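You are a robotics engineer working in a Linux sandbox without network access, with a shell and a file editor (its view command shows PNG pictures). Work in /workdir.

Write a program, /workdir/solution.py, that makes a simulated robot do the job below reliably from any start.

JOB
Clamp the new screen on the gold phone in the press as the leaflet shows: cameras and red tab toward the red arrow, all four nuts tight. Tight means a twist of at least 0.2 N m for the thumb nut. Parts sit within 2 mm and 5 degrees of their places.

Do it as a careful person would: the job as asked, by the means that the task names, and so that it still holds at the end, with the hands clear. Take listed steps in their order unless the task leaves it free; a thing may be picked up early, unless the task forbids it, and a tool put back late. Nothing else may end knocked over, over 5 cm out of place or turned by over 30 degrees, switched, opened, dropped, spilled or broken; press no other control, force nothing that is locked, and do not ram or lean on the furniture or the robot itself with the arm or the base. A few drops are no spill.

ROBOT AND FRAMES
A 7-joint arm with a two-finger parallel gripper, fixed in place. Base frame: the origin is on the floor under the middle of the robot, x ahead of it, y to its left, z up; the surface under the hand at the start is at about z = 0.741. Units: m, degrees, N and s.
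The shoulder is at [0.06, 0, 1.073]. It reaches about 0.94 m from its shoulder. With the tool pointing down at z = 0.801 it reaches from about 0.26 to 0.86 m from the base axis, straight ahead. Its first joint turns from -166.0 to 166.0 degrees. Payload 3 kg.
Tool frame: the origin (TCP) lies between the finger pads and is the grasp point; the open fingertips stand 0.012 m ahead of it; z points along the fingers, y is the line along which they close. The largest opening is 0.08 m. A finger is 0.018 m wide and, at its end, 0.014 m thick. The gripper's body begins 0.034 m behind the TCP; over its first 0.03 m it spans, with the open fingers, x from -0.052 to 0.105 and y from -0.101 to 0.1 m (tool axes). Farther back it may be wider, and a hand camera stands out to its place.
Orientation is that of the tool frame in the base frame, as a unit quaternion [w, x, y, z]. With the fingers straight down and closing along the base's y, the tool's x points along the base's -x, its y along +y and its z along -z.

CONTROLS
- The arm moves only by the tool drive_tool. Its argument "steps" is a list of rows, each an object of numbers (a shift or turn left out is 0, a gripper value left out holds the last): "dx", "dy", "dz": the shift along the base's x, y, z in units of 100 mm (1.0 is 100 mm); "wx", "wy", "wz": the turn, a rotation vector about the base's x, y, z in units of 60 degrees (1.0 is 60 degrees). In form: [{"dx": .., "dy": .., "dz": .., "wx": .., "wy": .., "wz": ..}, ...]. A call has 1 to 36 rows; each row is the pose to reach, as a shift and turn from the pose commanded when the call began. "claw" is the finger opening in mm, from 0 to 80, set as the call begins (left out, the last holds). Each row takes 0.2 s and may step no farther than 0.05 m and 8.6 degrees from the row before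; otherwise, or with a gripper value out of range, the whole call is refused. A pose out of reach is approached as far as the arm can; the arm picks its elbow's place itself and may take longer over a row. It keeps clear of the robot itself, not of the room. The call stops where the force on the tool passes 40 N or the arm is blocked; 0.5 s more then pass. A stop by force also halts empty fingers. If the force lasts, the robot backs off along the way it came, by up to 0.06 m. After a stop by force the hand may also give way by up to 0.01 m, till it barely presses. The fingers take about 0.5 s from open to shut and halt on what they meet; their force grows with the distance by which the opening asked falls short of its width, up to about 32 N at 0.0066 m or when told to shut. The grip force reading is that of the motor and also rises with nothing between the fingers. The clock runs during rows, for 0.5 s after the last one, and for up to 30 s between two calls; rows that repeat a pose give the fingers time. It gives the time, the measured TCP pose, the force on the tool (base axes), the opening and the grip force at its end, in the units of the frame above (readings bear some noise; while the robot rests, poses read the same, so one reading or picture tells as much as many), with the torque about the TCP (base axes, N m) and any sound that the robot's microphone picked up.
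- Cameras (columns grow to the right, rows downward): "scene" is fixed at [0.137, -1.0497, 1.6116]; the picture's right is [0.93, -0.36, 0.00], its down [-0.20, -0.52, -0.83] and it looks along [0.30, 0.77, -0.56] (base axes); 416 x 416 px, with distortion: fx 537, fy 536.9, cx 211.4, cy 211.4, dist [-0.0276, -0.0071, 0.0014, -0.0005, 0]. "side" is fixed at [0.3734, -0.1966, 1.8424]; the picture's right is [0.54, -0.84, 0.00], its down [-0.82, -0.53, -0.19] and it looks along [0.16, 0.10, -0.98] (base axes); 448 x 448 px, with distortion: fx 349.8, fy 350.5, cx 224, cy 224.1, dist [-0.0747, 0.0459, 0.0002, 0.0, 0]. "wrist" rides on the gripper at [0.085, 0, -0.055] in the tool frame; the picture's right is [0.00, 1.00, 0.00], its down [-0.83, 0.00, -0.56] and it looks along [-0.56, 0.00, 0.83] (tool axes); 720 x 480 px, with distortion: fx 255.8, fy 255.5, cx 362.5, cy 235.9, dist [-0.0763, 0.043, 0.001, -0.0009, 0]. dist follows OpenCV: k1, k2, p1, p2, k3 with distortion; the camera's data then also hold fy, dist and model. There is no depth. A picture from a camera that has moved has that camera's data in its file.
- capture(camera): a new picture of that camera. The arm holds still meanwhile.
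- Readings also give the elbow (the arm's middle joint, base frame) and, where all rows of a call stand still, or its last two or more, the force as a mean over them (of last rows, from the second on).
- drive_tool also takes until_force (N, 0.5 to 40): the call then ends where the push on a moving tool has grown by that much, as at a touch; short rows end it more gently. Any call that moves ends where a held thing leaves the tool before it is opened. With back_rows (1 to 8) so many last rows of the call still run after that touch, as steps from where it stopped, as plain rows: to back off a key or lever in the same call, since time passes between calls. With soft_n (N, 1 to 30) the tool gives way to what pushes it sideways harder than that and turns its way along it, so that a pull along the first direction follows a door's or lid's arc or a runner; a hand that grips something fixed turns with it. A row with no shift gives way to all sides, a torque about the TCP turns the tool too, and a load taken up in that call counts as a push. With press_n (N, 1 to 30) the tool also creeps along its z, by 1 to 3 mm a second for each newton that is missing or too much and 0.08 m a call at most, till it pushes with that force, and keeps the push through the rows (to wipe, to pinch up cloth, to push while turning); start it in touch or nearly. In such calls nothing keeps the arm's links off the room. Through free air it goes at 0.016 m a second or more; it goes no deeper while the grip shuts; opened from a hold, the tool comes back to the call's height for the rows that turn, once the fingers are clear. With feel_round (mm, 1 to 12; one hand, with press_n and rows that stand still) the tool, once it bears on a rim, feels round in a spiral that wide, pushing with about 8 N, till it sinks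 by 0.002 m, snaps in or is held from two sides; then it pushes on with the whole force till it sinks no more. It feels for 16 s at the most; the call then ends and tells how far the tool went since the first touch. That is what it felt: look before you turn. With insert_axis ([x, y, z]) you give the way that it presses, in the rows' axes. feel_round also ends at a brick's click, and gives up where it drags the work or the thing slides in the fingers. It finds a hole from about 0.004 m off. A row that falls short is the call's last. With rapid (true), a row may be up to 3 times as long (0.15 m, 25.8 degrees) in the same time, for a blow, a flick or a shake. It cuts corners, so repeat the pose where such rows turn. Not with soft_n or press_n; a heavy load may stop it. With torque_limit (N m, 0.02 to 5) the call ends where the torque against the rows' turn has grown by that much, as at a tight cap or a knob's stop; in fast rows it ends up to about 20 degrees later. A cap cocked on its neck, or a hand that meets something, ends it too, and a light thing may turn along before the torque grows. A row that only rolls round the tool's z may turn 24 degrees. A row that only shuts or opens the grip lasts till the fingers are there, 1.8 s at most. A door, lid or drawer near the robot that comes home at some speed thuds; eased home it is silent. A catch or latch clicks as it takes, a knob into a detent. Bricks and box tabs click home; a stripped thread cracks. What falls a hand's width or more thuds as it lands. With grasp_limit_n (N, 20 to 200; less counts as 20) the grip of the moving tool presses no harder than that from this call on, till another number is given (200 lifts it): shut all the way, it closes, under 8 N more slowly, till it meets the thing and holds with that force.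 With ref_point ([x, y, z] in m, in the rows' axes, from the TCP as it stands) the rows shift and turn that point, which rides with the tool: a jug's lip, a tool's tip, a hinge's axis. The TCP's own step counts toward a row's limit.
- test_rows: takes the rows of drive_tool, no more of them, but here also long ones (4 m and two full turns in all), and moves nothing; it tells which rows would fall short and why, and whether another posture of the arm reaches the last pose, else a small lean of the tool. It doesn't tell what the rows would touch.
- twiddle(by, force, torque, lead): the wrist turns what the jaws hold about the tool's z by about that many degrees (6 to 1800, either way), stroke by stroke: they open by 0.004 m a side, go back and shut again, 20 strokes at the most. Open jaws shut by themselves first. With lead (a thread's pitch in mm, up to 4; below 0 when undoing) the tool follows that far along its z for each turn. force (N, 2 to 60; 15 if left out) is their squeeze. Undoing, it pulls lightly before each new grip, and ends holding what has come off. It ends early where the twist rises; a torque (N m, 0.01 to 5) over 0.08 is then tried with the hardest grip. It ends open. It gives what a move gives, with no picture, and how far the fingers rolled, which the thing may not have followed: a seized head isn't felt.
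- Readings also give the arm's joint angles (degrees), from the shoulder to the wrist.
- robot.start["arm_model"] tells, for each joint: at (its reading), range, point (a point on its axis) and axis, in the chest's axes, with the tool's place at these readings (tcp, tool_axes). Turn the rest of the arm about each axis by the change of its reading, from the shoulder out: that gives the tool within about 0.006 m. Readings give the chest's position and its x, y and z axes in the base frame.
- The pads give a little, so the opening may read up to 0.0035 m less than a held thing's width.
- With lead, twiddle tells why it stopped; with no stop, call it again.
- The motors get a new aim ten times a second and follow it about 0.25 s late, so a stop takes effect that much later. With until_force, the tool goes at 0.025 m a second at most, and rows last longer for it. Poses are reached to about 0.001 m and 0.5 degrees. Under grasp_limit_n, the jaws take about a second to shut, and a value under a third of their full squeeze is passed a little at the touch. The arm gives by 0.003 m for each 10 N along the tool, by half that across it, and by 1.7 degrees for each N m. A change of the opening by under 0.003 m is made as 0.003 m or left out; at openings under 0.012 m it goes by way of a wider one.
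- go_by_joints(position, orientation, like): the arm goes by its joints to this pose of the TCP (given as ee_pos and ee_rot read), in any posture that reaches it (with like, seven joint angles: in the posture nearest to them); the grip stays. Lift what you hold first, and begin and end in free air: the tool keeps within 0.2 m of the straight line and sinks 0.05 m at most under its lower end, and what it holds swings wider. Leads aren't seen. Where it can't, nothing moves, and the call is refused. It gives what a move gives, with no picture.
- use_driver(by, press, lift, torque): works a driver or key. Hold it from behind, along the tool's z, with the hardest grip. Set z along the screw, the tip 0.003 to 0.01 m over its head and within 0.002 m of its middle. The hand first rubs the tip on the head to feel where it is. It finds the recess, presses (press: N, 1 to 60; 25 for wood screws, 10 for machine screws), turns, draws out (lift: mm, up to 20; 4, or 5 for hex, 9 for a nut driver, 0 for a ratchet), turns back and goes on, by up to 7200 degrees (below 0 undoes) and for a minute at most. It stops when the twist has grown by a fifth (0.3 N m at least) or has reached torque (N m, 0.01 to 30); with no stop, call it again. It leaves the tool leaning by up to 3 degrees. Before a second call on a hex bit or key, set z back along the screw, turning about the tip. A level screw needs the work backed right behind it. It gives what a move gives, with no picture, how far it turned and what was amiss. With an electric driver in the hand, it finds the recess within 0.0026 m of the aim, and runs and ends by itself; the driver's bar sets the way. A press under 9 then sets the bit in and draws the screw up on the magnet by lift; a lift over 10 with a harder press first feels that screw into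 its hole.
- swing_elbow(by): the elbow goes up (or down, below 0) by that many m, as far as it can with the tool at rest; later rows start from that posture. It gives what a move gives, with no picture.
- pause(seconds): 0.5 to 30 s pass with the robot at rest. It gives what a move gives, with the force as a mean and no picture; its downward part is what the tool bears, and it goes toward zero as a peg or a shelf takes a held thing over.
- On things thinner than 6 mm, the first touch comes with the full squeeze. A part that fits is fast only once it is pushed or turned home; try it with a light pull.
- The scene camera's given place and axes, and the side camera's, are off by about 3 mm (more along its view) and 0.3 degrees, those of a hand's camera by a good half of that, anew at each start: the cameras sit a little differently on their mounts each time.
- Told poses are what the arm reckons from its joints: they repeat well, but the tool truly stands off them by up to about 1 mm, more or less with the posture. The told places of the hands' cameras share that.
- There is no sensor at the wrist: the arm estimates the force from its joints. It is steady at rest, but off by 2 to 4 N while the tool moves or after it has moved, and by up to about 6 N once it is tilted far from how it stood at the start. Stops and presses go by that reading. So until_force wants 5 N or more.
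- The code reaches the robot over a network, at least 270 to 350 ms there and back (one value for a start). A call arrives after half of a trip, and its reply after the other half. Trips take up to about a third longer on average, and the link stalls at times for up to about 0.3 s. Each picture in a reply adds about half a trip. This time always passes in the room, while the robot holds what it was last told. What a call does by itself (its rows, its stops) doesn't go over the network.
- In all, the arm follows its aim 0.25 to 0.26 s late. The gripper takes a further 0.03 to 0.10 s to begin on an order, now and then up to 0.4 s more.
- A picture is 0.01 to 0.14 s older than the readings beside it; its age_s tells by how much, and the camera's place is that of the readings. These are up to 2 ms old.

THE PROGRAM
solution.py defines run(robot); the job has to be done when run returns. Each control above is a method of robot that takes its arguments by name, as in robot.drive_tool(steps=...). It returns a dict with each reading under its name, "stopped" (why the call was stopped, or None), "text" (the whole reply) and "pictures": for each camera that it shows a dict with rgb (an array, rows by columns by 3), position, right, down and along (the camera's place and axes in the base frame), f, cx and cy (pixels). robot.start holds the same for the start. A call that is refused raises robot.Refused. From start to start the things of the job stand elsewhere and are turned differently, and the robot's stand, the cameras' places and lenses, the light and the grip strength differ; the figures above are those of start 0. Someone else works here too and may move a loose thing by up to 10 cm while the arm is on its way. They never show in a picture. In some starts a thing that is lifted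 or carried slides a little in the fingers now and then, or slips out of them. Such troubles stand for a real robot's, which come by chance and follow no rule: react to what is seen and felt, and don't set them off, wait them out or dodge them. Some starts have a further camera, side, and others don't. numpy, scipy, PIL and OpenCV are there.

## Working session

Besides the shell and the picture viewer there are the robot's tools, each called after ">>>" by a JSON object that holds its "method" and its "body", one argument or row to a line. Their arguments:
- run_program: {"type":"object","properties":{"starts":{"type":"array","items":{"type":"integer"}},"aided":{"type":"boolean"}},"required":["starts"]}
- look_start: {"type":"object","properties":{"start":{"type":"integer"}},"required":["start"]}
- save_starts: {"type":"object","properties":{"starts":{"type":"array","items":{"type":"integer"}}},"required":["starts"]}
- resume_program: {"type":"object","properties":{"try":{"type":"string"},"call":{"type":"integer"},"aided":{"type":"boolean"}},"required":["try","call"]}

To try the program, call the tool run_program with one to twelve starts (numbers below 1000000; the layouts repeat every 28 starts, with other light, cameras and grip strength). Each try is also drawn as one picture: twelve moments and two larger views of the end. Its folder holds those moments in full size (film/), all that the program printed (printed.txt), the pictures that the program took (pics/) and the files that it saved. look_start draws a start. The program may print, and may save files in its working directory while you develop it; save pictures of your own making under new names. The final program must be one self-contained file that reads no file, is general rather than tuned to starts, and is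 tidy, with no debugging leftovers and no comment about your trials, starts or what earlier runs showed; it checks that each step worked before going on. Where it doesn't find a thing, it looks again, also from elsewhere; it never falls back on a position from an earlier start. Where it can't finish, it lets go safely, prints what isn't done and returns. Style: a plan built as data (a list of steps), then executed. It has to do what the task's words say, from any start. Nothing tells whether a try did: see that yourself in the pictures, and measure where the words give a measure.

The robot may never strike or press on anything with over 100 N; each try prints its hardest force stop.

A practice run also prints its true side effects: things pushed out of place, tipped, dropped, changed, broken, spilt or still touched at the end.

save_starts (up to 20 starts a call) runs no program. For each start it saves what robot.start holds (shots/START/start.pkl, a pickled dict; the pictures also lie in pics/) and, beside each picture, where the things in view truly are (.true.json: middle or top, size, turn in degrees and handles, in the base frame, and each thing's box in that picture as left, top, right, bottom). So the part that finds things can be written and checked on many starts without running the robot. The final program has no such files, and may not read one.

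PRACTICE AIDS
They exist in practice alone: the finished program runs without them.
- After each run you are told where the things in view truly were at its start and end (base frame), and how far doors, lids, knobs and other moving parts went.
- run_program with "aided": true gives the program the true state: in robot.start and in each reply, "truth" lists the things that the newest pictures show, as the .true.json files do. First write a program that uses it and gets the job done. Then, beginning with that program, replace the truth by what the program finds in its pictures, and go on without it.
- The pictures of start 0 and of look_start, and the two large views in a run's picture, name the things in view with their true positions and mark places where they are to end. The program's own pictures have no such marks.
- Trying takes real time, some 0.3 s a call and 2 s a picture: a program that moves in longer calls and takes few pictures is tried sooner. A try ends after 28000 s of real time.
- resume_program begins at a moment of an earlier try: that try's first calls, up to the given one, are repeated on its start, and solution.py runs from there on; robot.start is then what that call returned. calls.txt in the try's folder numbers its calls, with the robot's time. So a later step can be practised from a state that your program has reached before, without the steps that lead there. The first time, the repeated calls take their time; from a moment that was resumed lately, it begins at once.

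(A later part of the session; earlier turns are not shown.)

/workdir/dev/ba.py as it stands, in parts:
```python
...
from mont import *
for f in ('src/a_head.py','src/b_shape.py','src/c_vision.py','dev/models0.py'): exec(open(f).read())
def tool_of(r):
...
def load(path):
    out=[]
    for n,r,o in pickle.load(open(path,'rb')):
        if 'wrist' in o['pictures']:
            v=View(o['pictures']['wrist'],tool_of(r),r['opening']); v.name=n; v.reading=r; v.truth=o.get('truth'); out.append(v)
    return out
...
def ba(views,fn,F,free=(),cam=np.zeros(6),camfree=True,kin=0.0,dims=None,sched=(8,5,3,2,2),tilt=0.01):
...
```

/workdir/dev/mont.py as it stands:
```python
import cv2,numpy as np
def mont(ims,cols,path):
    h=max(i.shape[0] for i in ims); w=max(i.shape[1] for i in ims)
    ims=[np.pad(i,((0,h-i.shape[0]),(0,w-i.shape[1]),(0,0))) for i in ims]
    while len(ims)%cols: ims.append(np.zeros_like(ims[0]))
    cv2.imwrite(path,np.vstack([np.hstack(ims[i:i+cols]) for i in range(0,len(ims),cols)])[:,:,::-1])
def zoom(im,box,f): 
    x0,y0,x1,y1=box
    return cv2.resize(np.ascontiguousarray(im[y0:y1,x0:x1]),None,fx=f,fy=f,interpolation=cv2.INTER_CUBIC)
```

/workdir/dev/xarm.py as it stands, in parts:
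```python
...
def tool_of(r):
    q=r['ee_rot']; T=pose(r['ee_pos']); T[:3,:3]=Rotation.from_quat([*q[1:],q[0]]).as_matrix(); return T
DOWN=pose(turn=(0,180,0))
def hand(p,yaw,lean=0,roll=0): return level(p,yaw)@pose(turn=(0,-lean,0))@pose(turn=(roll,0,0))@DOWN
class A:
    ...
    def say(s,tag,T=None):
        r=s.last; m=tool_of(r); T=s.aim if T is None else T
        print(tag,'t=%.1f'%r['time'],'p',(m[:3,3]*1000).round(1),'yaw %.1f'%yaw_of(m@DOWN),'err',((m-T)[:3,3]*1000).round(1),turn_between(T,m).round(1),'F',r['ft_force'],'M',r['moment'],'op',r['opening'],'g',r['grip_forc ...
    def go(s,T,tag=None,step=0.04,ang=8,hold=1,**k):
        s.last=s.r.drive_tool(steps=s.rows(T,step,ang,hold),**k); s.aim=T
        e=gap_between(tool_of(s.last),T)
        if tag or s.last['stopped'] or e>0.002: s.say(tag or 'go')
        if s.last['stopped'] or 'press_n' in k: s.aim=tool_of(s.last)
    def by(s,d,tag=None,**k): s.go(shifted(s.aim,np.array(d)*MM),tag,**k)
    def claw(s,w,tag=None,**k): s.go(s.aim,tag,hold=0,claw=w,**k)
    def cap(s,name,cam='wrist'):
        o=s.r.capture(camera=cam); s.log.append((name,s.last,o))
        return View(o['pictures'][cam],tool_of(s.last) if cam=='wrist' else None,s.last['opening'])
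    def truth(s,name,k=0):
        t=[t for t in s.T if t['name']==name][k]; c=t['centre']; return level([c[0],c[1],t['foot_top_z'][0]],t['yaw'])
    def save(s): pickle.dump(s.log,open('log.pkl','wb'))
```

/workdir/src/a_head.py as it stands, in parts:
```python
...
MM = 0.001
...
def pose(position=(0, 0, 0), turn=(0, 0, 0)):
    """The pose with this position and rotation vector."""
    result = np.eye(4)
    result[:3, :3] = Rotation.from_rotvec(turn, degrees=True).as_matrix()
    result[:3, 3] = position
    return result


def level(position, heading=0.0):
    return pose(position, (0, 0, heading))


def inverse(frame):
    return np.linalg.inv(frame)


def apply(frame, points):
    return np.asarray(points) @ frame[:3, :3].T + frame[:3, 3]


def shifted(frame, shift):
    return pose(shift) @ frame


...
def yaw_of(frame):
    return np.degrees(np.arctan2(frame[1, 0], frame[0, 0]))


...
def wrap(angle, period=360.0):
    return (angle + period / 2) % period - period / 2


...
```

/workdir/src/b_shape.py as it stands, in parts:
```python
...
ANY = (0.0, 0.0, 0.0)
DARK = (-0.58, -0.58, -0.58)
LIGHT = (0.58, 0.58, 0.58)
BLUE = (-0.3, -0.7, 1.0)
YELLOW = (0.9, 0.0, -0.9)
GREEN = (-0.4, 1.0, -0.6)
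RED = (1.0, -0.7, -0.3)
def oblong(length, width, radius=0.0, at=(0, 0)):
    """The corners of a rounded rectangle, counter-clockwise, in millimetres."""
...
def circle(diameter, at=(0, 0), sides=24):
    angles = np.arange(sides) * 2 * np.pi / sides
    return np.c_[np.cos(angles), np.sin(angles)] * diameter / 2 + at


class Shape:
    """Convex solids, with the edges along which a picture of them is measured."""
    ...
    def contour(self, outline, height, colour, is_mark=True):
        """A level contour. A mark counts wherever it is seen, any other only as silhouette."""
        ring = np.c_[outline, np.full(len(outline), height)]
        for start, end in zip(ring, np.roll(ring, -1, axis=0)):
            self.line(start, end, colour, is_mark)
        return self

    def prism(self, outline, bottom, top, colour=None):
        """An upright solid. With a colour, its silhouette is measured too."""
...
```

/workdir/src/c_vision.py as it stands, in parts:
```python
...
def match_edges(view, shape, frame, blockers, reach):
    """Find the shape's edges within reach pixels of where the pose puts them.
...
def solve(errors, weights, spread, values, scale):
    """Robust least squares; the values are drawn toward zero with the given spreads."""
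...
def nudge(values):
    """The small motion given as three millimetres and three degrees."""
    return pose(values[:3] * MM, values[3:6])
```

View /workdir/view/a.png

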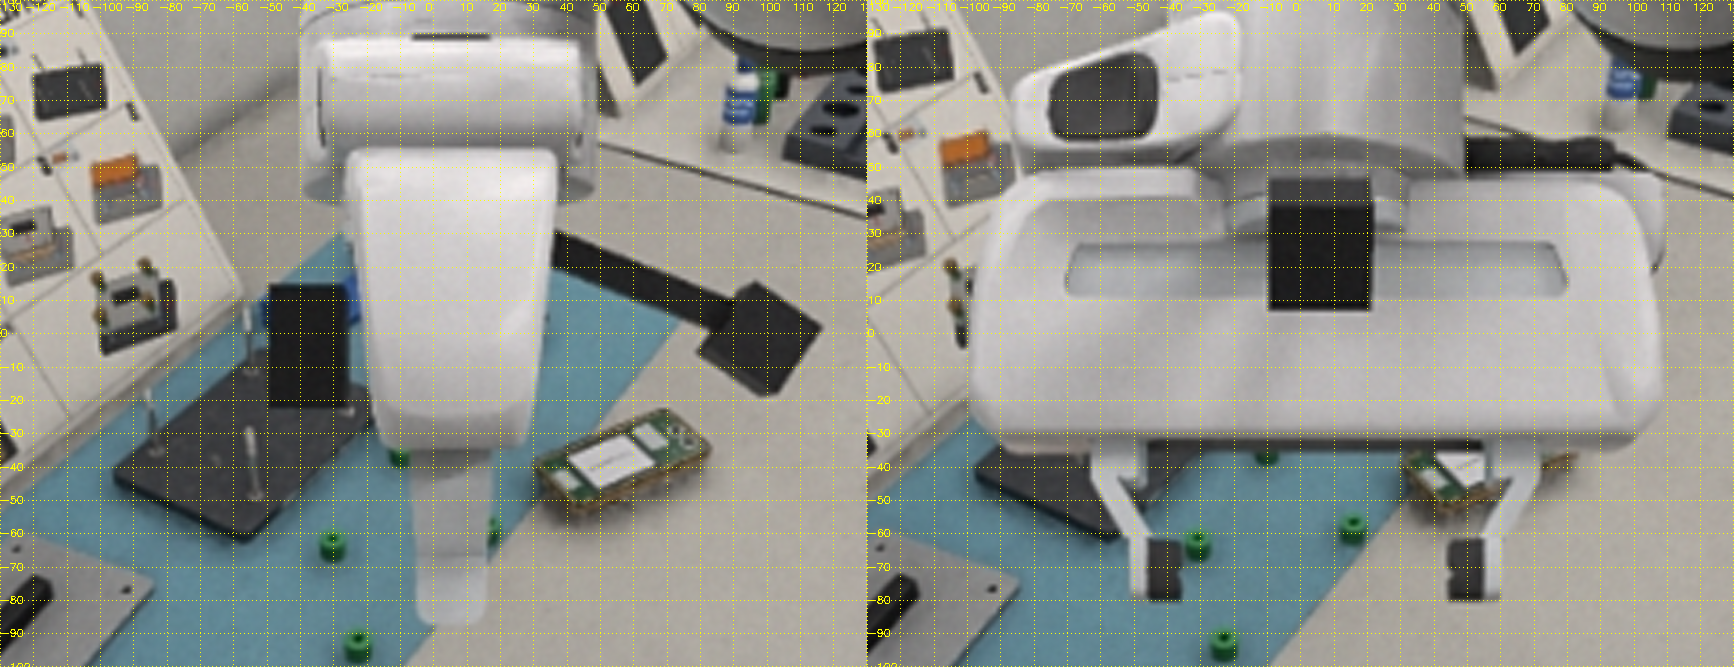

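View /workdir/view/b.png

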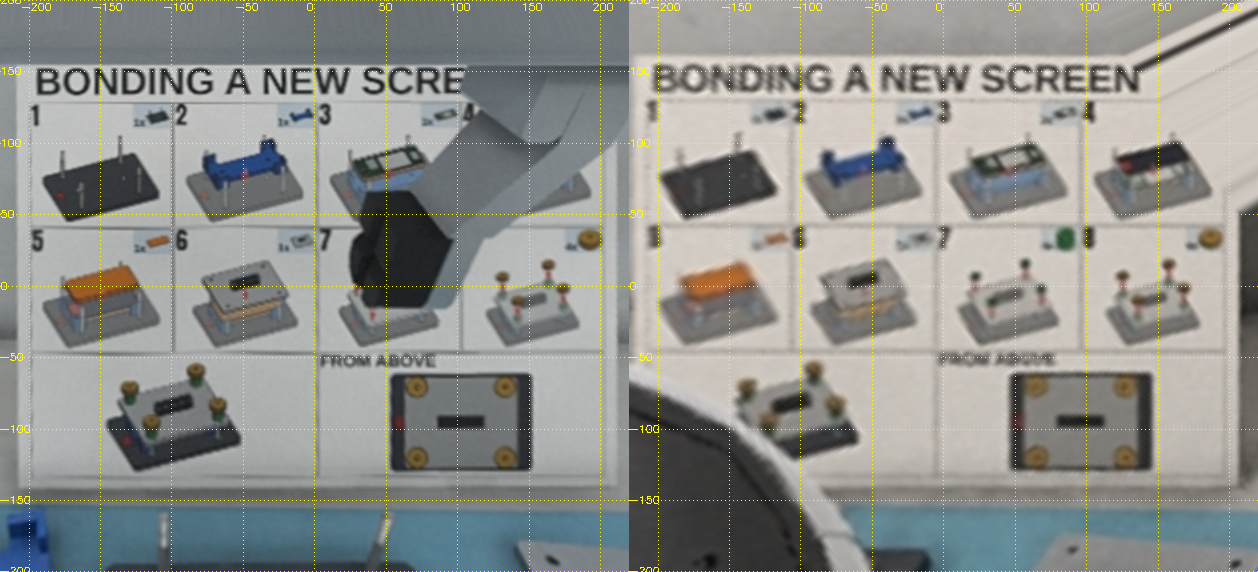

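```bash
cd /workdir; cat >> src/b_shape.py <<'E'
SIGNS = np.array([(1, 1), (-1, 1), (1, -1), (-1, -1)])
POSTS = SIGNS * (56, 45)


def base_shape():
    shape = Shape().prism(oblong(180, 124, 7.5), 0, 15)
    shape.contour(oblong(180, 124, 7.5), 15, ANY, is_mark=False)
    shape.contour([(-87.5, 0), (-74, -13.6), (-74, 13.6)], 15, RED)
    for post in POSTS:
        shape.prism(circle(6, post, 12), 15, 76.5).contour(circle(10.6, post, 12), 17.7, LIGHT)
    return shape


def mould_shape():
    shape = Shape().prism(oblong(135.2, 44), 1, 10.3, BLUE)
    for sign in SIGNS:
        shape.prism(oblong(23.2, 18.8, at=sign * (56, 25.1)), 1, 10.3, BLUE)
        shape.prism(oblong(23.2, 4.8, at=sign * (56, 32.1)), 1, 26.2, BLUE)
        shape.prism(oblong(4.8, 18.8, at=sign * (65.2, 25.1)), 1, 26.2, BLUE)
    for x in (-44, 44):
        shape.contour(circle(6.4, (x, 0), 16), 10.3, DARK)
    return shape


def phone_shape():
    shape = Shape().prism(oblong(124.2, 58.4, 7.7), 0, 7.5)
    shape.contour(oblong(124.2, 58.4, 7.7), 7.5, ANY, is_mark=False)
    for length, width, at in ((51.4, 38.3, (11.1, 0)), (16.4, 26.3, (-29.7, 7)),
                              (11.9, 20.3, (50.5, 0))):
        shape.contour(oblong(length, width, at=at), 7.5, LIGHT)
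    for y in (2.4, -12.7):
        shape.contour(circle(8.5, (-49.4, y), 12), 7.5, DARK)
    return shape


def screen_shape():
    shape = Shape().prism(oblong(123.9, 57.6, 7.8), 0, 3)
    shape.contour(oblong(123.9, 57.6, 7.8), 3, ANY, is_mark=False)
    return shape.contour(oblong(14, 23.3, 3, (-53, 0)), 3, RED)


def pad_shape():
    return Shape().prism(oblong(123.4, 57.4, 8), 1.2, 9.4, YELLOW)


def plate_shape():
    shape = Shape().prism(oblong(144, 116, 6), 0, 8).prism(oblong(60, 15.5, 2.5), 8, 26)
    shape.contour(oblong(144, 116, 6), 8, ANY, is_mark=False)
    for post in POSTS:
        shape.contour(circle(6.9, post, 16), 8, DARK)
    return shape


def buffer_shape():
    return Shape().prism(circle(17.7), 1.3, 15.5, GREEN).contour(circle(6.5), 15.5, DARK)


def nut_shape():
    shape = Shape().prism(circle(26.9), 5.9, 14.4, YELLOW).prism(circle(16), 0, 6)
    return shape.contour(circle(6), 15.1, DARK)


E
cat >> src/c_vision.py <<'E'
def fit(views, shape, guess, spread, blockers=(), reaches=(8, 5, 3, 2), mount=None):
    """Fit a pose near the guess. Returns it with the share and number of edge points that agree.

    The spread tells how far the pose may be off, along and about its own axes. Given the spread
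    of the camera on its mount, the views' frames are corrected as well.
    """
    spread = np.r_[spread, () if mount is None else mount]
    values, agree = np.zeros(len(spread)), np.zeros(0, bool)
    for reach in reaches:
        matches = [match_edges(view, shape, guess @ nudge(values), blockers, reach)
                   for view in views]
        weights = np.concatenate([match[3] for match in matches])
        if np.count_nonzero(weights) < 12:
            return guess, 0.0, 0

        def errors(trial):
            parts = []
            for view, (local, found, normals, _) in zip(views, matches):
                camera = view.frame if mount is None else view.told @ nudge(trial[6:])
                pixels = view.pixels(apply(inverse(camera) @ guess @ nudge(trial), local))
                parts.append(np.sum((pixels - found) * normals, axis=1))
            return np.concatenate(parts)

        values, _ = solve(errors, weights, spread, values, max(0.6, reach / 3))
        agree = (np.abs(errors(values)) < 0.8) & (weights > 0)
        if mount is not None:
            for view in views:
                view.frame = view.told @ nudge(values[6:])
    return guess @ nudge(values), agree.mean(), int(agree.sum())


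E
cat > dev/e4.py <<'E'
SH=dict(base=base_shape(),mould=mould_shape(),phone=phone_shape(),screen=screen_shape(),pad=pad_shape(),plate=plate_shape(),buffer=buffer_shape(),nut=nut_shape())
NAME=dict(mould='phone mould',phone='opened gold phone',screen='new screen',pad='pressure pad',plate='pressure plate',buffer='rubber buffer',nut='thumb nut')
GZ=dict(mould=13.5,phone=9,screen=10,pad=13.5,plate=21.5,buffer=14,nut=14.5)
WID=dict(mould=44,phone=58,screen=58,pad=57,plate=16,buffer=18,nut=27)
SEAT=dict(mould=15,phone=25.3,screen=33.3,pad=36,plate=46,buffer=54,nut=77)
def P(F): return '%s yaw %.2f rv %s'%((F[:3,3]*1000).round(2),yaw_of(F),Rotation.from_matrix((level((0,0,0),-yaw_of(F))@F)[:3,:3]).as_rotvec(degrees=True)[:2].round(2))
def run(robot):
    a=A(robot); a.T=robot.start['truth']; B=a.truth('press base')
    V=[]
    for yaw,lean in ((-90,0),(-90,20),(0,0),(0,-20),(90,0)):
        a.go(hand(B[:3,3]+[0,0,0.13],yaw,lean)); V.append(a.cap('cal'))
    B,q,n=fit(V,SH['base'],B,[30,30,5,.02,.02,30],mount=[3,3,3,.3,.3,.3],reaches=(10,6,4,3,2,2))
    M=inverse(V[0].told)@V[0].frame; print('base',P(B),q,n,P(M))
    def look(n):
        v=a.cap(n); v.frame=v.told@M; return v
    stack=[]
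    def do(kind,k=0,at=(0,0)):
        nonlocal B
        F=a.truth(NAME[kind],k); sh=SH[kind]; rnd=kind in('buffer','nut')
        if rnd: F=level(F[:3,3],0)
        G=pose((0,0,GZ[kind]*MM))@DOWN
        if not rnd and abs(wrap(yaw_of(F)))>100: G=level((0,0,0),180)@G
        a.go(shifted(F@G,[0,0,.87-(F@G)[2,3]]),claw=min(80,WID[kind]+20))
        a.go(shifted(F@G,[0,0,.04])); v=look('pre'+kind)
        F,q,n=fit([v],sh,F,[10,10,2,1,1,.01 if rnd else 10]); print(kind,'found',P(F),round(q,2),n)
        a.go(F@G,'down',step=0.01); T=tool_of(a.last); a.claw(0,'grip',grasp_limit_n=20 if kind in('screen','pad','buffer') else 200)
        H=inverse(T)@F
        a.by([0,0,20],step=0.01); a.go(shifted(a.aim,[0,0,.88-a.aim[2,3]]),'lifted')
        S=pose(np.r_[at,SEAT[kind]]*MM)
        if rnd: S=S@level((0,0,0),-yaw_of(B))
        elif kind in('mould','pad','plate') and abs(wrap(yaw_of(B@S@inverse(H)@DOWN)))>100: S=S@level((0,0,0),180)
        hov={'plate':.036,'buffer':.028,'nut':.005}.get(kind,.020)
        T=B@S@inverse(H); a.go(shifted(T,[0,0,.88-T[2,3]])); 
        for it in range(2):
            a.go(shifted(B@S@inverse(H),[0,0,hov]),step=0.015); v=look('hover'+kind); T=tool_of(a.last)
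            F,q,n=fit([v],sh,T@H,[3,3,.5 if rnd else 3,3,3,.01 if rnd else 3],reaches=(5,3,2)); print('  inhand shift',P(inverse(T@H)@F),round(q,2),n); H=inverse(T)@F
            B2,q,n=fit([v],SH['base'],B,[3,3,.5,.02,.02,3],[(sh,F)]+stack,reaches=(4,3,2)); print('  base shift',P(inverse(B)@B2),round(q,2),n); B=B2
        T=B@S@inverse(H); a.go(shifted(T,[0,0,hov]),'aligned')
        a.go(shifted(T,[0,0,-.004]),step=0.003,hold=0,until_force=7); a.say('insert',T)
        v=look('seated'+kind)
        if kind=='nut': return a
        a.claw(min(80,WID[kind]+12),'open'); a.by([0,0,40],step=0.01); a.go(shifted(a.aim,[0,0,.88-a.aim[2,3]])); v=look('after'+kind)
        F,q,n=fit([v],sh,B@S,[3,3,3,2,2,.01 if rnd else 3],[(SH['base'],B)]+stack,reaches=(5,3,2)); print('  placed',P(inverse(B)@F),round(q,2),n)
        stack.append((sh,F)); a.save()
    for kind in ('mould','phone','screen','pad','plate'): do(kind)
    for k in range(4): do('buffer',k,POSTS[k])
    do('nut',0,POSTS[0]); a.save()
E
cat src/a_head.py src/b_shape.py src/c_vision.py dev/xarm.py dev/e4.py > solution.py
```

```text
(no output)
```

>>> {"method": "run_program", "body": {
  "starts": [19],
  "aided": true
}}

```text
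start 19: the program ran to its end; ended at 298 s after 196 calls; force stops 1, the hardest at 45 N; side effects: press nut is still touched; picture: runs/007_start19/film.png
truly, at the start (base frame, m): press base middle [0.649, 0.081, 0.78], turned -90.0 degrees; phone mould middle [0.738, 0.275, 0.755], turned -87.0 degrees; opened gold phone middle [0.487, 0.308, 0.76], turned -121.0 degrees; new screen middle [0.611, 0.277, 0.757], turned -79.0 degrees; pressure pad middle [0.593, -0.286, 0.747], turned 21.0 degrees; pressure plate middle [0.698, -0.144, 0.755], turned -84.0 degrees; rubber buffer middle [0.421, 0.206, 0.748], turned 14.0 degrees; rubber buffer middle [0.555, 0.024, 0.75], turned -174.0 degrees; rubber buffer middle [0.381, -0.02, 0.748], turned -147.0 degrees; rubber buffer middle [0.512, 0.096, 0.75], turned -100.0 degrees; thumb nut middle [0.49, -0.034, 0.749], turned 52.0 degrees; thumb nut middle [0.548, 0.166, 0.749], turned 173.0 degrees; thumb nut middle [0.406, -0.16, 0.747], turned 166.0 degrees; thumb nut middle [0.583, -0.057, 0.749], turned 68.0 degrees; phone rest middle [0.487, 0.308, 0.749], turned -121.0 degrees; screen rest middle [0.611, 0.277, 0.749], turned -79.0 degrees
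truly, at the end (base frame, m): press base middle [0.649, 0.081, 0.78], turned -90.0 degrees; phone mould middle [0.649, 0.081, 0.77], turned -90.0 degrees; opened gold phone middle [0.649, 0.081, 0.771], turned -91.0 degrees; new screen middle [0.649, 0.081, 0.776], turned -91.0 degrees; pressure pad middle [0.649, 0.081, 0.783], turned -90.0 degrees; pressure plate middle [0.649, 0.081, 0.801], turned -90.0 degrees; rubber buffer middle [0.694, 0.025, 0.804], turned 17.0 degrees; rubber buffer middle [0.555, 0.024, 0.75], turned -173.0 degrees; rubber buffer middle [0.604, 0.025, 0.804], turned -145.0 degrees; rubber buffer middle [0.604, 0.137, 0.804], turned -104.0 degrees; thumb nut middle [0.694, 0.025, 0.825], turned 54.0 degrees; thumb nut middle [0.548, 0.166, 0.749], turned 173.0 degrees; thumb nut middle [0.406, -0.16, 0.747], turned 166.0 degrees; thumb nut middle [0.583, -0.057, 0.749], turned 68.0 degrees; leaflet middle [0.899, 0.064, 0.873], turned -91.0 degrees; screen rest middle [0.611, 0.277, 0.749], turned -79.0 degrees
stopped in row 7': "the force on the tool changed by as much as was asked; the commanded pose now lies on the row's line, as far along as the tool got"}
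open t=273.2 p [603.  136.1 825.9] yaw 0.3 err [-1.2 -1.3  0. ] [-0.   0.1  0.1] F [-0.9, 1.1, -0.3] M [-0.03, -0.16, 0.04] op 0.0302 g 0.1  {'mean force': [-0.15, 1.09, -0.45], 'stops so far': '1, the hardest at 45 N'}
  placed [-55.79 -44.98  53.72] yaw 89.81 rv [-0.26 -0.17] 1.0 39
nut found [491.91 -33.26 742.6 ] yaw 0.00 rv [0.03 0.31] 0.95 76
down t=283.2 p [491.1 -33.9 757.2] yaw -0.1 err [-0.9 -0.6  0.1] [-0.1  0.3 -0.1] F [-0.9, 0.1, 0.8] M [0.1, -0.3, 0.19] op 0.0471 g 0.1  {'stops so far': '1, the hardest at 45 N'}
grip t=284.4 p [491.1 -34.1 757.2] yaw -0.1 err [-0.9 -0.8  0.1] [-0.1  0.1 -0.1] F [-0.9, -0.2, 1.0] M [0.09, -0.29, 0.2] op 0.026 g 38.4  {'mean force': [-0.89, -0.05, 0.88], 'stops so far': '1, the hardest at 45 N'}
lifted t=287.9 p [490.9 -34.6 879.5] yaw -0.1 err [-1.1 -1.3 -0.5] [-0.1  0.3 -0.1] F [0.2, 1.2, -0.8] M [-0.1, 0.19, 0.27] op 0.026 g 38.7  {'stops so far': '1, the hardest at 45 N'}
  inhand shift [ 0.88 -0.31  0.22] yaw 0.00 rv [-0.32 -0.32] 1.0 47
  base shift [ 0.15 -0.2   0.05] yaw 0.33 rv [ 0. -0.] 1.0 57
  inhand shift [-0.91 -0.57 -0.1 ] yaw -0.00 rv [-0.35  0.36] 1.0 46
  base shift [-0.1  -0.14 -0.06] yaw -0.03 rv [-0.  0.] 1.0 58
aligned t=295.3 p [694.3  25.  838.6] yaw 0.5 err [-0.7 -0.8 -0.1] [-0.2 -0.1  0.3] F [-0.9, -0.7, 0.9] M [0.11, 0.0, 0.03] op 0.026 g 38.1  {'stops so far': '1, the hardest at 45 N'}
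go t=297.0 p [694.2  24.9 833.1] yaw 0.5 err [-0.8 -0.9  3.4] [-0.2 -0.1  0.3] F [0.2, 1.7, 0.7] M [-0.07, 0.03, 0.13] op 0.026 g 37.8 stopped in row 4: the force on the tool changed by as much as was asked; the commanded pose now lies on the row's line, as far along as the tool got {'stops so far': '1, the hardest at 45 N', 'stopped in row 4': "the force on the tool changed by as much as was asked; the commanded pose now lies on the row's line, as far along as the tool got"}
insert t=297.0 p [694.2  24.9 833.1] yaw 0.5 err [-0.8 -0.9 -0.6] [-0.2 -0.1  0.3] F [0.2, 1.7, 0.7] M [-0.07, 0.03, 0.13] op 0.026 g 37.8 stopped in row 4: the force on the tool changed by as much as was asked; the commanded pose now lies on the row's line, as far along as the tool got {'stops so far': '1, the hardest at 45 N', 'stopped in row 4': "the force on the tool changed by as much as was asked; the commanded pose now lies on the row's line, as far along as the tool got"}
```

```bash
cd /workdir; sed -E "s/\{'(mean|stop).*//; s/stopped in row ([0-9]+): the force on the tool changed.*/TOUCH/; s/ M \[[^]]*\]//" runs/007_start19/printed.txt | grep -vE '^(down|lifted|open|go.*TOUCH)' | cut -c1-260 | head -90
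```

```text
base [650.75  81.51 742.27] yaw -89.72 rv [-0.    0.01] 0.987987987987988 1316 [-0.56  0.99  2.21] yaw -0.12 rv [0.03 0.23]
mould found [739.33 274.97 742.86] yaw -86.74 rv [-0.07  0.05] 0.91 334
grip t=28.1 p [738.1 275.3 756.5] yaw -86.8 err [-1.2  0.3  0.1] [-0.  -0.6 -0. ] F [-8.5, -0.1, 3.9] op 0.0434 g 38.1  
  inhand shift [-0.16  0.03 -0.26] yaw 0.03 rv [ 0.7  -0.27] 0.65 155
  base shift [ 0.38  0.02 -0.27] yaw 0.03 rv [0. 0.] 0.92 124
  inhand shift [-0.18  0.01  0.16] yaw 0.08 rv [0.44 0.01] 0.7 167
  base shift [-0.14 -0.    0.09] yaw -0.04 rv [0. 0.] 0.93 124
aligned t=40.1 p [649.6  82.1 790.6] yaw -89.8 err [-0.4  0.5 -0.3] [-0.1 -0.8  0.2] F [-0.1, 1.3, -1.5] op 0.0434 g 37.8  
insert t=42.9 p [650.   81.6 771.7] yaw -89.8 err [0.  0.  0.8] [-0.1 -0.9  0.2] F [-0.3, 1.5, 2.7] op 0.0434 g 38.0 TOUCH
  placed [ 0.05  0.3  15.95] yaw 0.03 rv [0.1  0.27] 0.95 354
phone found [489.02 309.81 756.06] yaw -121.32 rv [0.09 0.33] 0.96 284
grip t=59.1 p [488.6 309.9 765. ] yaw 58.6 err [-0.4  0.1 -0.1] [ 0.1 -0.1 -0.1] F [0.5, -1.1, 1.0] op 0.0575 g 37.8  
  inhand shift [1.16 0.06 0.89] yaw 0.11 rv [ 0.15 -0.69] 0.91 244
  base shift [-0.74 -0.34  0.2 ] yaw 0.05 rv [-0. -0.] 0.98 132
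  inhand shift [-0.19  0.27 -0.34] yaw -0.01 rv [-0.04  0.02] 0.91 243
  base shift [-0.22  0.12 -0.06] yaw -0.01 rv [-0. -0.] 0.96 131
aligned t=71.0 p [649.6  82.8 795.9] yaw 89.6 err [-0.1  0.2 -0.2] [-0.1 -0.4 -0.5] F [0.5, 0.0, -0.5] op 0.0575 g 37.9  
insert t=73.9 p [649.5  82.9 775.9] yaw 89.6 err [-0.2  0.3 -0.2] [-0.2 -0.3 -0.5] F [-1.3, 0.6, -1.1] op 0.0575 g 38.0 TOUCH
  placed [ 0.18  0.   24.41] yaw -0.54 rv [0.15 0.41] 0.9 233
screen found [612.1  277.2  756.83] yaw -78.72 rv [-0.23  0.24] 0.93 158
grip t=90.6 p [611.8 277.3 766.5] yaw -78.6 err [-0.3  0.1 -0.3] [-0.4 -0.1  0.2] F [0.8, 0.7, 1.1] op 0.0572 g 18.3  
  inhand shift [ 0.12  0.85 -0.33] yaw 0.15 rv [ 0.23 -0.06] 0.96 136
  base shift [1.1  0.29 0.1 ] yaw 0.00 rv [0. 0.] 0.98 169
  inhand shift [-0.11  0.2  -0.17] yaw 0.02 rv [0.08 0.07] 0.96 137
  base shift [-0.13  0.05 -0.24] yaw 0.00 rv [0. 0.] 0.97 168
aligned t=101.8 p [649.7  81.2 804.7] yaw -89.6 err [ 0.  -0.  -0.7] [-0.3 -0.2  0.1] F [-1.2, 0.6, -1.6] op 0.0572 g 18.4  
insert t=104.4 p [649.9  81.  787.6] yaw -89.6 err [ 0.2 -0.2  2.2] [-0.3 -0.3  0.1] F [-0.3, -0.6, 1.9] op 0.0572 g 18.5 TOUCH
  placed [-3.000e-02 -9.000e-02  3.368e+01] yaw 0.10 rv [-0.25  1.14] 0.91 127
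pad found [ 594.45 -285.63  742.91] yaw 20.69 rv [-0.14 -0.23] 1.0 158
grip t=119.6 p [ 593.8 -285.4  756.2] yaw 20.8 err [-0.6  0.2 -0.2] [-0.2  0.2  0.2] F [0.3, -0.5, -0.2] op 0.0551 g 17.6  
  inhand shift [-0.39  1.03 -1.35] yaw -0.55 rv [-0.33 -0.86] 0.73 93
  base shift [ 0.08 -0.15  0.21] yaw -0.04 rv [-0.  0.] 0.98 174
  inhand shift [ 0.36  0.14 -0.6 ] yaw -0.01 rv [-0.05 -0.  ] 0.73 92
  base shift [ 0.1   0.02 -0.13] yaw 0.03 rv [-0.  0.] 0.99 179
aligned t=132.4 p [649.6  81.1 813.4] yaw -89.0 err [-0.3 -0.3  0.3] [ 0.1  0.2 -0. ] F [0.1, 0.9, 0.2] op 0.0551 g 17.4  
insert t=135.1 p [650.4  81.2 794. ] yaw -89.0 err [ 0.5 -0.2  0.9] [ 0.1  0.1 -0. ] F [0.4, -0.7, 0.6] op 0.0551 g 17.1 TOUCH
  placed [-1.45 -0.08 38.51] yaw 0.42 rv [0.03 1.1 ] 0.98 145
plate found [ 699.87 -143.88  742.89] yaw -83.56 rv [0.11 0.  ] 1.0 152
grip t=148.2 p [ 698.4 -143.3  764.3] yaw -83.4 err [-1.4  0.6 -0.1] [0.1 0.2 0.2] F [-0.1, -0.2, -0.2] op 0.0159 g 37.5  
  inhand shift [-0.09 -0.25  0.67] yaw -0.15 rv [0.04 0.43] 0.83 114
  base shift [-0.04 -0.46 -0.06] yaw -0.07 rv [0. 0.] 0.97 100
  inhand shift [ 0.15 -0.54 -0.06] yaw -0.33 rv [0.81 0.25] 0.82 111
  base shift [-0.34  0.31  0.1 ] yaw 0.02 rv [0. 0.] 0.97 100
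aligned t=159.2 p [649.8  82.2 844.8] yaw -89.0 err [-0.7 -0.3 -0.4] [0.  0.2 0. ] F [0.5, -1.2, -2.1] op 0.0159 g 38.4  
insert t=162.9 p [649.8  82.2 811.2] yaw -89.3 err [-0.7 -0.3  2. ] [ 0.2 -0.1 -0.3] F [-2.7, -0.9, -2.3] op 0.0159 g 38.0 TOUCH
  placed [ 5.000e-02 -2.000e-02  4.623e+01] yaw 0.42 rv [-0.16 -0.1 ] 1.0 138
buffer found [423.11 206.26 739.78] yaw 0.00 rv [-0.12 -0.04] 0.98 61
grip t=178.0 p [422.6 207.3 753.4] yaw 0.5 err [-0.5  1.  -0.4] [-0.3 -0.1  0.5] F [-0.2, 0.0, 0.0] op 0.0159 g 16.8  
  inhand shift [ 0.28  1.3  -0.07] yaw 0.00 rv [0.03 2.33] 0.86 31
  base shift [-0.12 -0.24 -0.02] yaw 0.20 rv [-0.  0.] 1.0 54
  inhand shift [ 0.15 -0.03 -0.04] yaw 0.00 rv [0.2 1.3] 0.78 28
  base shift [-0.04  0.13 -0.  ] yaw 0.02 rv [-0. -0.] 1.0 54
aligned t=189.4 p [693.8  26.3 837. ] yaw 1.1 err [-0.5  0.6 -0.7] [-0.1 -0.2  0.4] F [-0.3, -0.4, -0.2] op 0.0159 g 17.5  
insert t=191.4 p [695.2  25.8 827.4] yaw 1.1 err [ 0.9  0.1 17.7] [-0.1 -0.3  0.4] F [3.5, -0.1, -1.5] op 0.0159 g 16.5 TOUCH
  placed [55.84 45.14 53.72] yaw 89.75 rv [ 0.19 -0.25] 1.0 32
go t=199.0 p [553.   25.1 870.5] yaw 0.1 err [-2.   1.1  0.5] [-0.   0.1  0.1] F [0.5, -0.8, 0.4] op 0.038 g 0.0  
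go t=200.4 p [553.   24.2 795.8] yaw 0.1 err [-2.   0.2 -0.2] [-0.   0.2  0.1] F [1.3, -1.1, -0.2] op 0.038 g 0.1  
buffer found [556.81  24.31 742.33] yaw -0.00 rv [-0.14  0.16] 0.97 58
grip t=204.7 p [559.2  25.3 770.5] yaw 0.0 err [ 2.4  1.  14.2] [ 0.1 -4.5  0. ] F [1.6, -1.2, 0.6] op 0.014 g 0.0 stopped in row 1: the force on the tool passed its limit at 45 N (the readings are from after the stop); the commanded pose is now the measured o
  inhand shift [-0.  0. -0.] yaw 0.00 rv [-0. -0.] 0.0 0
  base shift [ 0.17  0.25 -0.05] yaw -0.52 rv [-0. -0.] 1.0 64
  inhand shift [ 0.28 -0.02  0.01] yaw 0.00 rv [0.02 0.17] 0.18 8
  base shift [ 0.13 -0.2  -0.08] yaw -0.01 rv [-0. -0.] 1.0 63
aligned t=215.0 p [696.8 137.4 852.5] yaw -0.6 err [ 0.3  0.  -0. ] [ 0.1  0.8 -0. ] F [-1.0, -1.5, 0.2] op 0.014 g 0.0  
insert t=218.0 p [696.7 137.1 820. ] yaw -0.6 err [ 0.2 -0.3 -4.5] [ 0.1  0.8 -0. ] F [1.4, 0.9, 1.1] op 0.014 g 0.1  
  placed [-56.  45.  54.] yaw 89.53 rv [-0.  0.] 0.0 0
buffer found [383.21 -20.25 739.85] yaw 0.00 rv [0.04 0.01] 1.0 60
grip t=232.6 p [383.  -20.2 753.5] yaw -0.1 err [-0.2  0.1 -0.4] [-0.   0.6 -0.1] F [0.6, -0.1, -0.1] op 0.0156 g 17.7  
  inhand shift [ 0.33  0.31 -0.03] yaw 0.00 rv [0.2  2.18] 0.83 30
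  base shift [-0.28  0.22  0.14] yaw 0.27 rv [-0. -0.] 0.98 55
  inhand shift [-0.63  0.2  -0.05] yaw 0.00 rv [0.13 0.93] 0.89 31
  base shift [-0.16 -0.   -0.22] yaw -0.02 rv [ 0. -0.] 0.98 57
aligned t=243.5 p [605.5  25.  836.9] yaw -0.1 err [ 0.1 -0.2 -0.6] [ 0.   0.7 -0.2] F [-0.3, 1.0, 1.1] op 0.0153 g 17.7  
insert t=245.8 p [606.   25.4 821.3] yaw -0.1 err [ 0.6  0.2 11.8] [ 0.   0.7 -0.2] F [0.8, 1.1, 0.7] op 0.0169 g 23.6 TOUCH
  placed [ 56.29 -45.2   53.97] yaw 90.06 rv [-0.59 -0.11] 1.0 32
buffer found [513.7   95.96 742.19] yaw 0.00 rv [0.12 0.16] 0.98 61
grip t=259.0 p [512.7  95.4 756.2] yaw 0.2 err [-1.  -0.5  0. ] [ 0.2 -0.2  0.2] F [0.4, -0.8, 1.6] op 0.0156 g 17.2  
  inhand shift [ 0.18  0.25 -0.03] yaw 0.01 rv [0.48 2.35] 0.82 28
  base shift [0.31 0.54 0.07] yaw -0.09 rv [ 0. -0.] 0.99 66
  inhand shift [-0.46 -0.08 -0.02] yaw 0.00 rv [0.04 0.54] 0.77 27
  base shift [-0.06 -0.44  0.17] yaw -0.01 rv [ 0. -0.] 0.99 71
aligned t=269.3 p [603.3 136.6 838.7] yaw 0.3 err [-1.  -0.2  0.6] [0.2 0.3 0.2] F [-1.0, -1.7, 0.6] op 0.0156 g 18.3  
insert t=271.5 p [604.2 137.4 825.9] yaw 0.2 err [-0.1  0.6 15.8] [ 0.3 -0.2  0.1] F [2.6, 1.6, -0.2] op 0.0166 g 22.5 TOUCH
  placed [-55.79 -44.98  53.72] yaw 89.81 rv [-0.26 -0.17] 1.0 39
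nut found [491.91 -33.26 742.6 ] yaw 0.00 rv [0.03 0.31] 0.95 76
grip t=284.4 p [491.1 -34.1 757.2] yaw -0.1 err [-0.9 -0.8  0.1] [-0.1  0.1 -0.1] F [-0.9, -0.2, 1.0] op 0.026 g 38.4  
  inhand shift [ 0.88 -0.31  0.22] yaw 0.00 rv [-0.32 -0.32] 1.0 47
  base shift [ 0.15 -0.2   0.05] yaw 0.33 rv [ 0. -0.] 1.0 57
  inhand shift [-0.91 -0.57 -0.1 ] yaw -0.00 rv [-0.35  0.36] 1.0 46
  base shift [-0.1  -0.14 -0.06] yaw -0.03 rv [-0.  0.] 1.0 58
```

```bash
cd /workdir; sed -i "s#for f in ('src/a_head.py','src/b_shape.py','src/c_vision.py','dev/models0.py'): exec(open(f).read())#for f in ('src/a_head.py','src/b_shape.py','src/c_vision.py'): exec(open(f).read())#" dev/ba.py; cat > dev/t4.py <<'E'
exec(open('dev/ba.py').read())
V=load('runs/007_start19/log.pkl')
D=np.array([np.r_[(inverse(v.tool)@v.told)[:3,3]*1000,Rotation.from_matrix((inverse(v.tool)@v.told)[:3,:3]).as_rotvec(degrees=True)] for v in V]); print(D.mean(0).round(2),D.std(0).round(2),np.median(D,0).round(2))
for p in ('runs/005_start19/log.pkl','runs/006_start20/log.pkl','runs/004_start0/log.pkl')[:2]:
    D=np.array([np.r_[(inverse(v.tool)@v.told)[:3,3]*1000,Rotation.from_matrix((inverse(v.tool)@v.told)[:3,:3]).as_rotvec(degrees=True)] for v in load(p)]); print(D.mean(0).round(2),D.std(0).round(2))
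g=lambda n,k=-1:[v for v in V if v.name==n][k].image.astype(np.uint8)
mont([zoom(g(*n),(60,0,660,440),1) for n in (('hovermould',),('hoverphone',),('hoverscreen',),('hoverpad',),('hoverplate',),('hoverbuffer',),('afterbuffer',),('hovernut',),('seatednut',))],3,'view/a.png')
E
python3 dev/t4.py
```

```text
[ 84.54   0.31 -55.11 -26.8  -26.8   87.05] [0.49 0.63 0.22 0.04 0.06 0.04] [ 84.56   0.21 -55.13 -26.81 -26.8   87.06]
[ 8.459e+01 -4.000e-02 -5.514e+01 -2.679e+01 -2.681e+01  8.706e+01] [0.62 0.73 0.27 0.05 0.06 0.07]
[ 85.97  -0.7  -55.17 -26.77 -26.8   86.94] [0.15 0.2  0.23 0.09 0.02 0.01]
```

View /workdir/view/a.png

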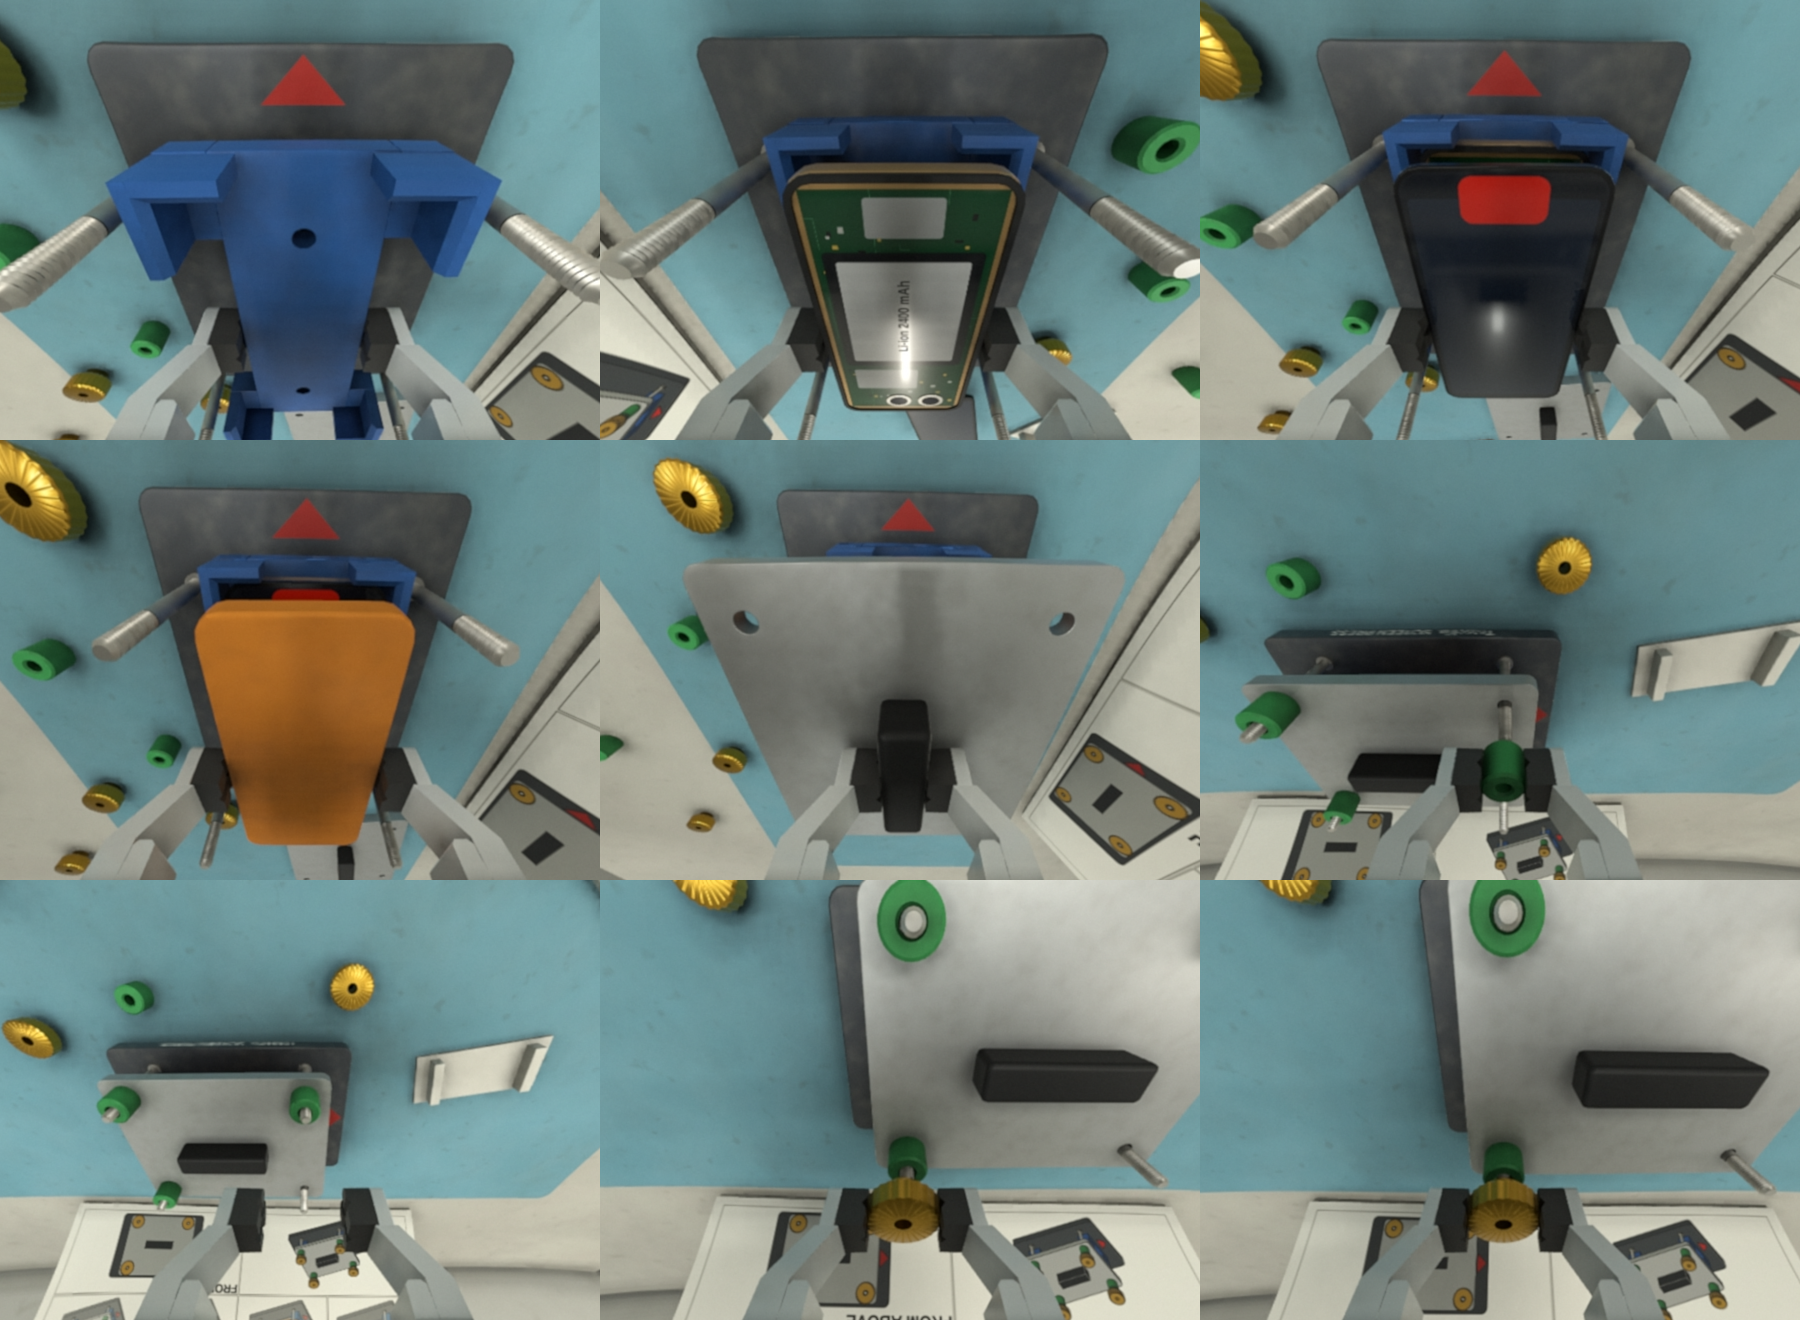

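```bash
cd /workdir; cat > dev/t5.py <<'E'
exec(open('dev/ba.py').read())
for p in ('runs/007_start19/log.pkl','runs/005_start19/log.pkl'):
    V=load(p); A=[];b=[]
    for v in V:
        A.append(np.c_[v.tool[:3,:3],np.eye(3)]); b.append((v.told[:3,3]-v.tool[:3,3])*1000)
    A=np.vstack(A); b=np.concatenate(b); x=np.linalg.lstsq(A,b,rcond=None)[0]; r=(b-A@x).reshape(-1,3); print(x.round(2),r.std(0).round(2))
    for v,q in list(zip(V,r))[:50:3]: print('   ',v.name,(v.tool[:3,3]*1000).round(),round(yaw_of(v.tool@pose(turn=(0,180,0)))),((v.told[:3,3]-apply(v.tool,[.085,0,-.055]))*1000).round(2),q.round(2))
E
python3 dev/t5.py | head -40; tail -3 runs/007_start19/calls.txt
cat > dev/e5.py <<'E'
def run(robot):
    a=A(robot); a.say('start'); print(robot.start.keys())
    for i in range(3):
        a.last=robot.twiddle(by=1440,force=25,torque=0.3,lead=1.0); a.aim=tool_of(a.last); print(a.last['text']); a.cap('tw')
        print([t for t in a.log[-1][2]['truth'] if t['centre'][2]>0.79])
    a.save()
E
cat src/a_head.py src/b_shape.py src/c_vision.py dev/xarm.py dev/e5.py > solution.py
```

```text
[ 8.502e+01  7.000e-02 -5.463e+01  9.100e-01 -2.000e-02  4.800e-01] [0.2  0.21 0.22]
    cal [649.  81. 872.] -90 [0.72 0.3  0.2 ] [-0.26  0.3   0.09]
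    cal [649.  82. 873.] 0 [ 0.57 -0.13 -0.07] [-0.2  -0.18 -0.22]
    hovermould [649.  82. 792.] -90 [ 0.9   0.06 -0.44] [-0.09  0.06 -0.56]
    aftermould [649.  82. 880.] -90 [1.15 0.05 0.04] [ 0.17  0.05 -0.07]
    hoverphone [650.  83. 796.] 90 [ 0.99  0.13 -0.14] [ 0.15  0.17 -0.25]
    prescreen [611. 277. 806.] -79 [ 0.73 -0.18  0.52] [-0.25 -0.19  0.4 ]
    seatedscreen [650.  81. 788.] -90 [ 0.8  -0.11  0.16] [-0.18 -0.11  0.05]
    hoverpad [651.  82. 811.] -90 [ 0.84 -0.13  0.28] [-0.14 -0.13  0.17]
    afterpad [649.  82. 880.] -89 [1.11 0.1  0.31] [0.13 0.09 0.2 ]
    hoverplate [649.  82. 845.] -89 [0.87 0.02 0.  ] [-0.11  0.03 -0.11]
    prebuffer [421. 207. 794.] 0 [ 1.12 -0.22  0.34] [ 0.23 -0.27  0.23]
    seatedbuffer [695.  26. 827.] 1 [ 1.13 -0.16  0.08] [ 0.22 -0.21 -0.04]
    hoverbuffer [696. 138. 852.] 0 [1.04 0.15 0.2 ] [0.13 0.09 0.08]
    afterbuffer [696. 137. 879.] -1 [ 1.14 -0.15  0.09] [ 0.23 -0.2  -0.02]
    hoverbuffer [605.  25. 837.] 0 [0.86 0.23 0.1 ] [-0.03  0.18 -0.02]
    prebuffer [511.  95. 797.] 0 [ 1.22 -0.03  0.34] [ 0.33 -0.08  0.23]
    seatedbuffer [604. 137. 826.] 0 [ 0.84 -0.26  0.24] [-0.07 -0.31  0.13]
[ 8.509e+01  4.000e-02 -5.460e+01  1.000e+00 -1.300e-01  6.100e-01] [0.19 0.24 0.27]
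    press base [644.  72. 870.] -120 [0.78 0.22 0.29] [-0.3   0.28  0.08]
    press base [659.  81. 870.] 0 [ 0.91  0.2  -0.03] [ 0.    0.28 -0.23]
    press base [644.  90. 870.] 120 [ 0.95 -0.25  0.14] [-0.06 -0.02 -0.06]
    press base [679.  81. 870.] 0 [ 0.51  0.28 -0.09] [-0.26  0.36 -0.35]
    phone mould [738. 275. 800.] -45 [ 1.25 -0.15  0.04] [ 0.28 -0.12 -0.16]
    phone mould [738. 275. 800.] 90 [ 0.96 -0.27  0.26] [ 0.   -0.05  0.06]
    new screen [611. 277. 800.] -90 [ 0.98 -0.48  0.42] [-0.07 -0.45  0.22]
    new screen [560. 277. 800.] 0 [ 0.97 -0.1   0.  ] [-0.12 -0.02 -0.2 ]
    opened gold phone [487. 308. 800.] 90 [ 0.83 -0.33 -0.06] [-0.12 -0.11 -0.26]
    thumb nut [490. -34. 775.] 0 [ 1.1  -0.14  0.2 ] [ 0.19 -0.06 -0.  ]
    rubber buffer [421. 206. 775.] -90 [0.88 0.08 0.58] [-0.17  0.11  0.38]
    pressure pad [ 593. -286.  800.] -90 [ 0.96  0.08 -0.02] [-0.08  0.11 -0.22]
    pressure plate [ 698. -144.  810.] -90 [ 1.3 -0.2  0.3] [ 0.25 -0.17  0.1 ]
    pressure plate [ 648. -144.  810.] 0 [ 1.1  -0.07  0.65] [0.05 0.01 0.46]
    fingers27 [ 648. -144.  920.] 0 [ 0.92 -0.27  0.04] [ 0.01 -0.19 -0.16]
    fingers80 [ 648. -144.  920.] 0 [ 0.92 -0.27  0.04] [ 0.01 -0.19 -0.16]
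194 295.3 s drive_tool
195 297.0 s drive_tool
196 297.3 s capture
```

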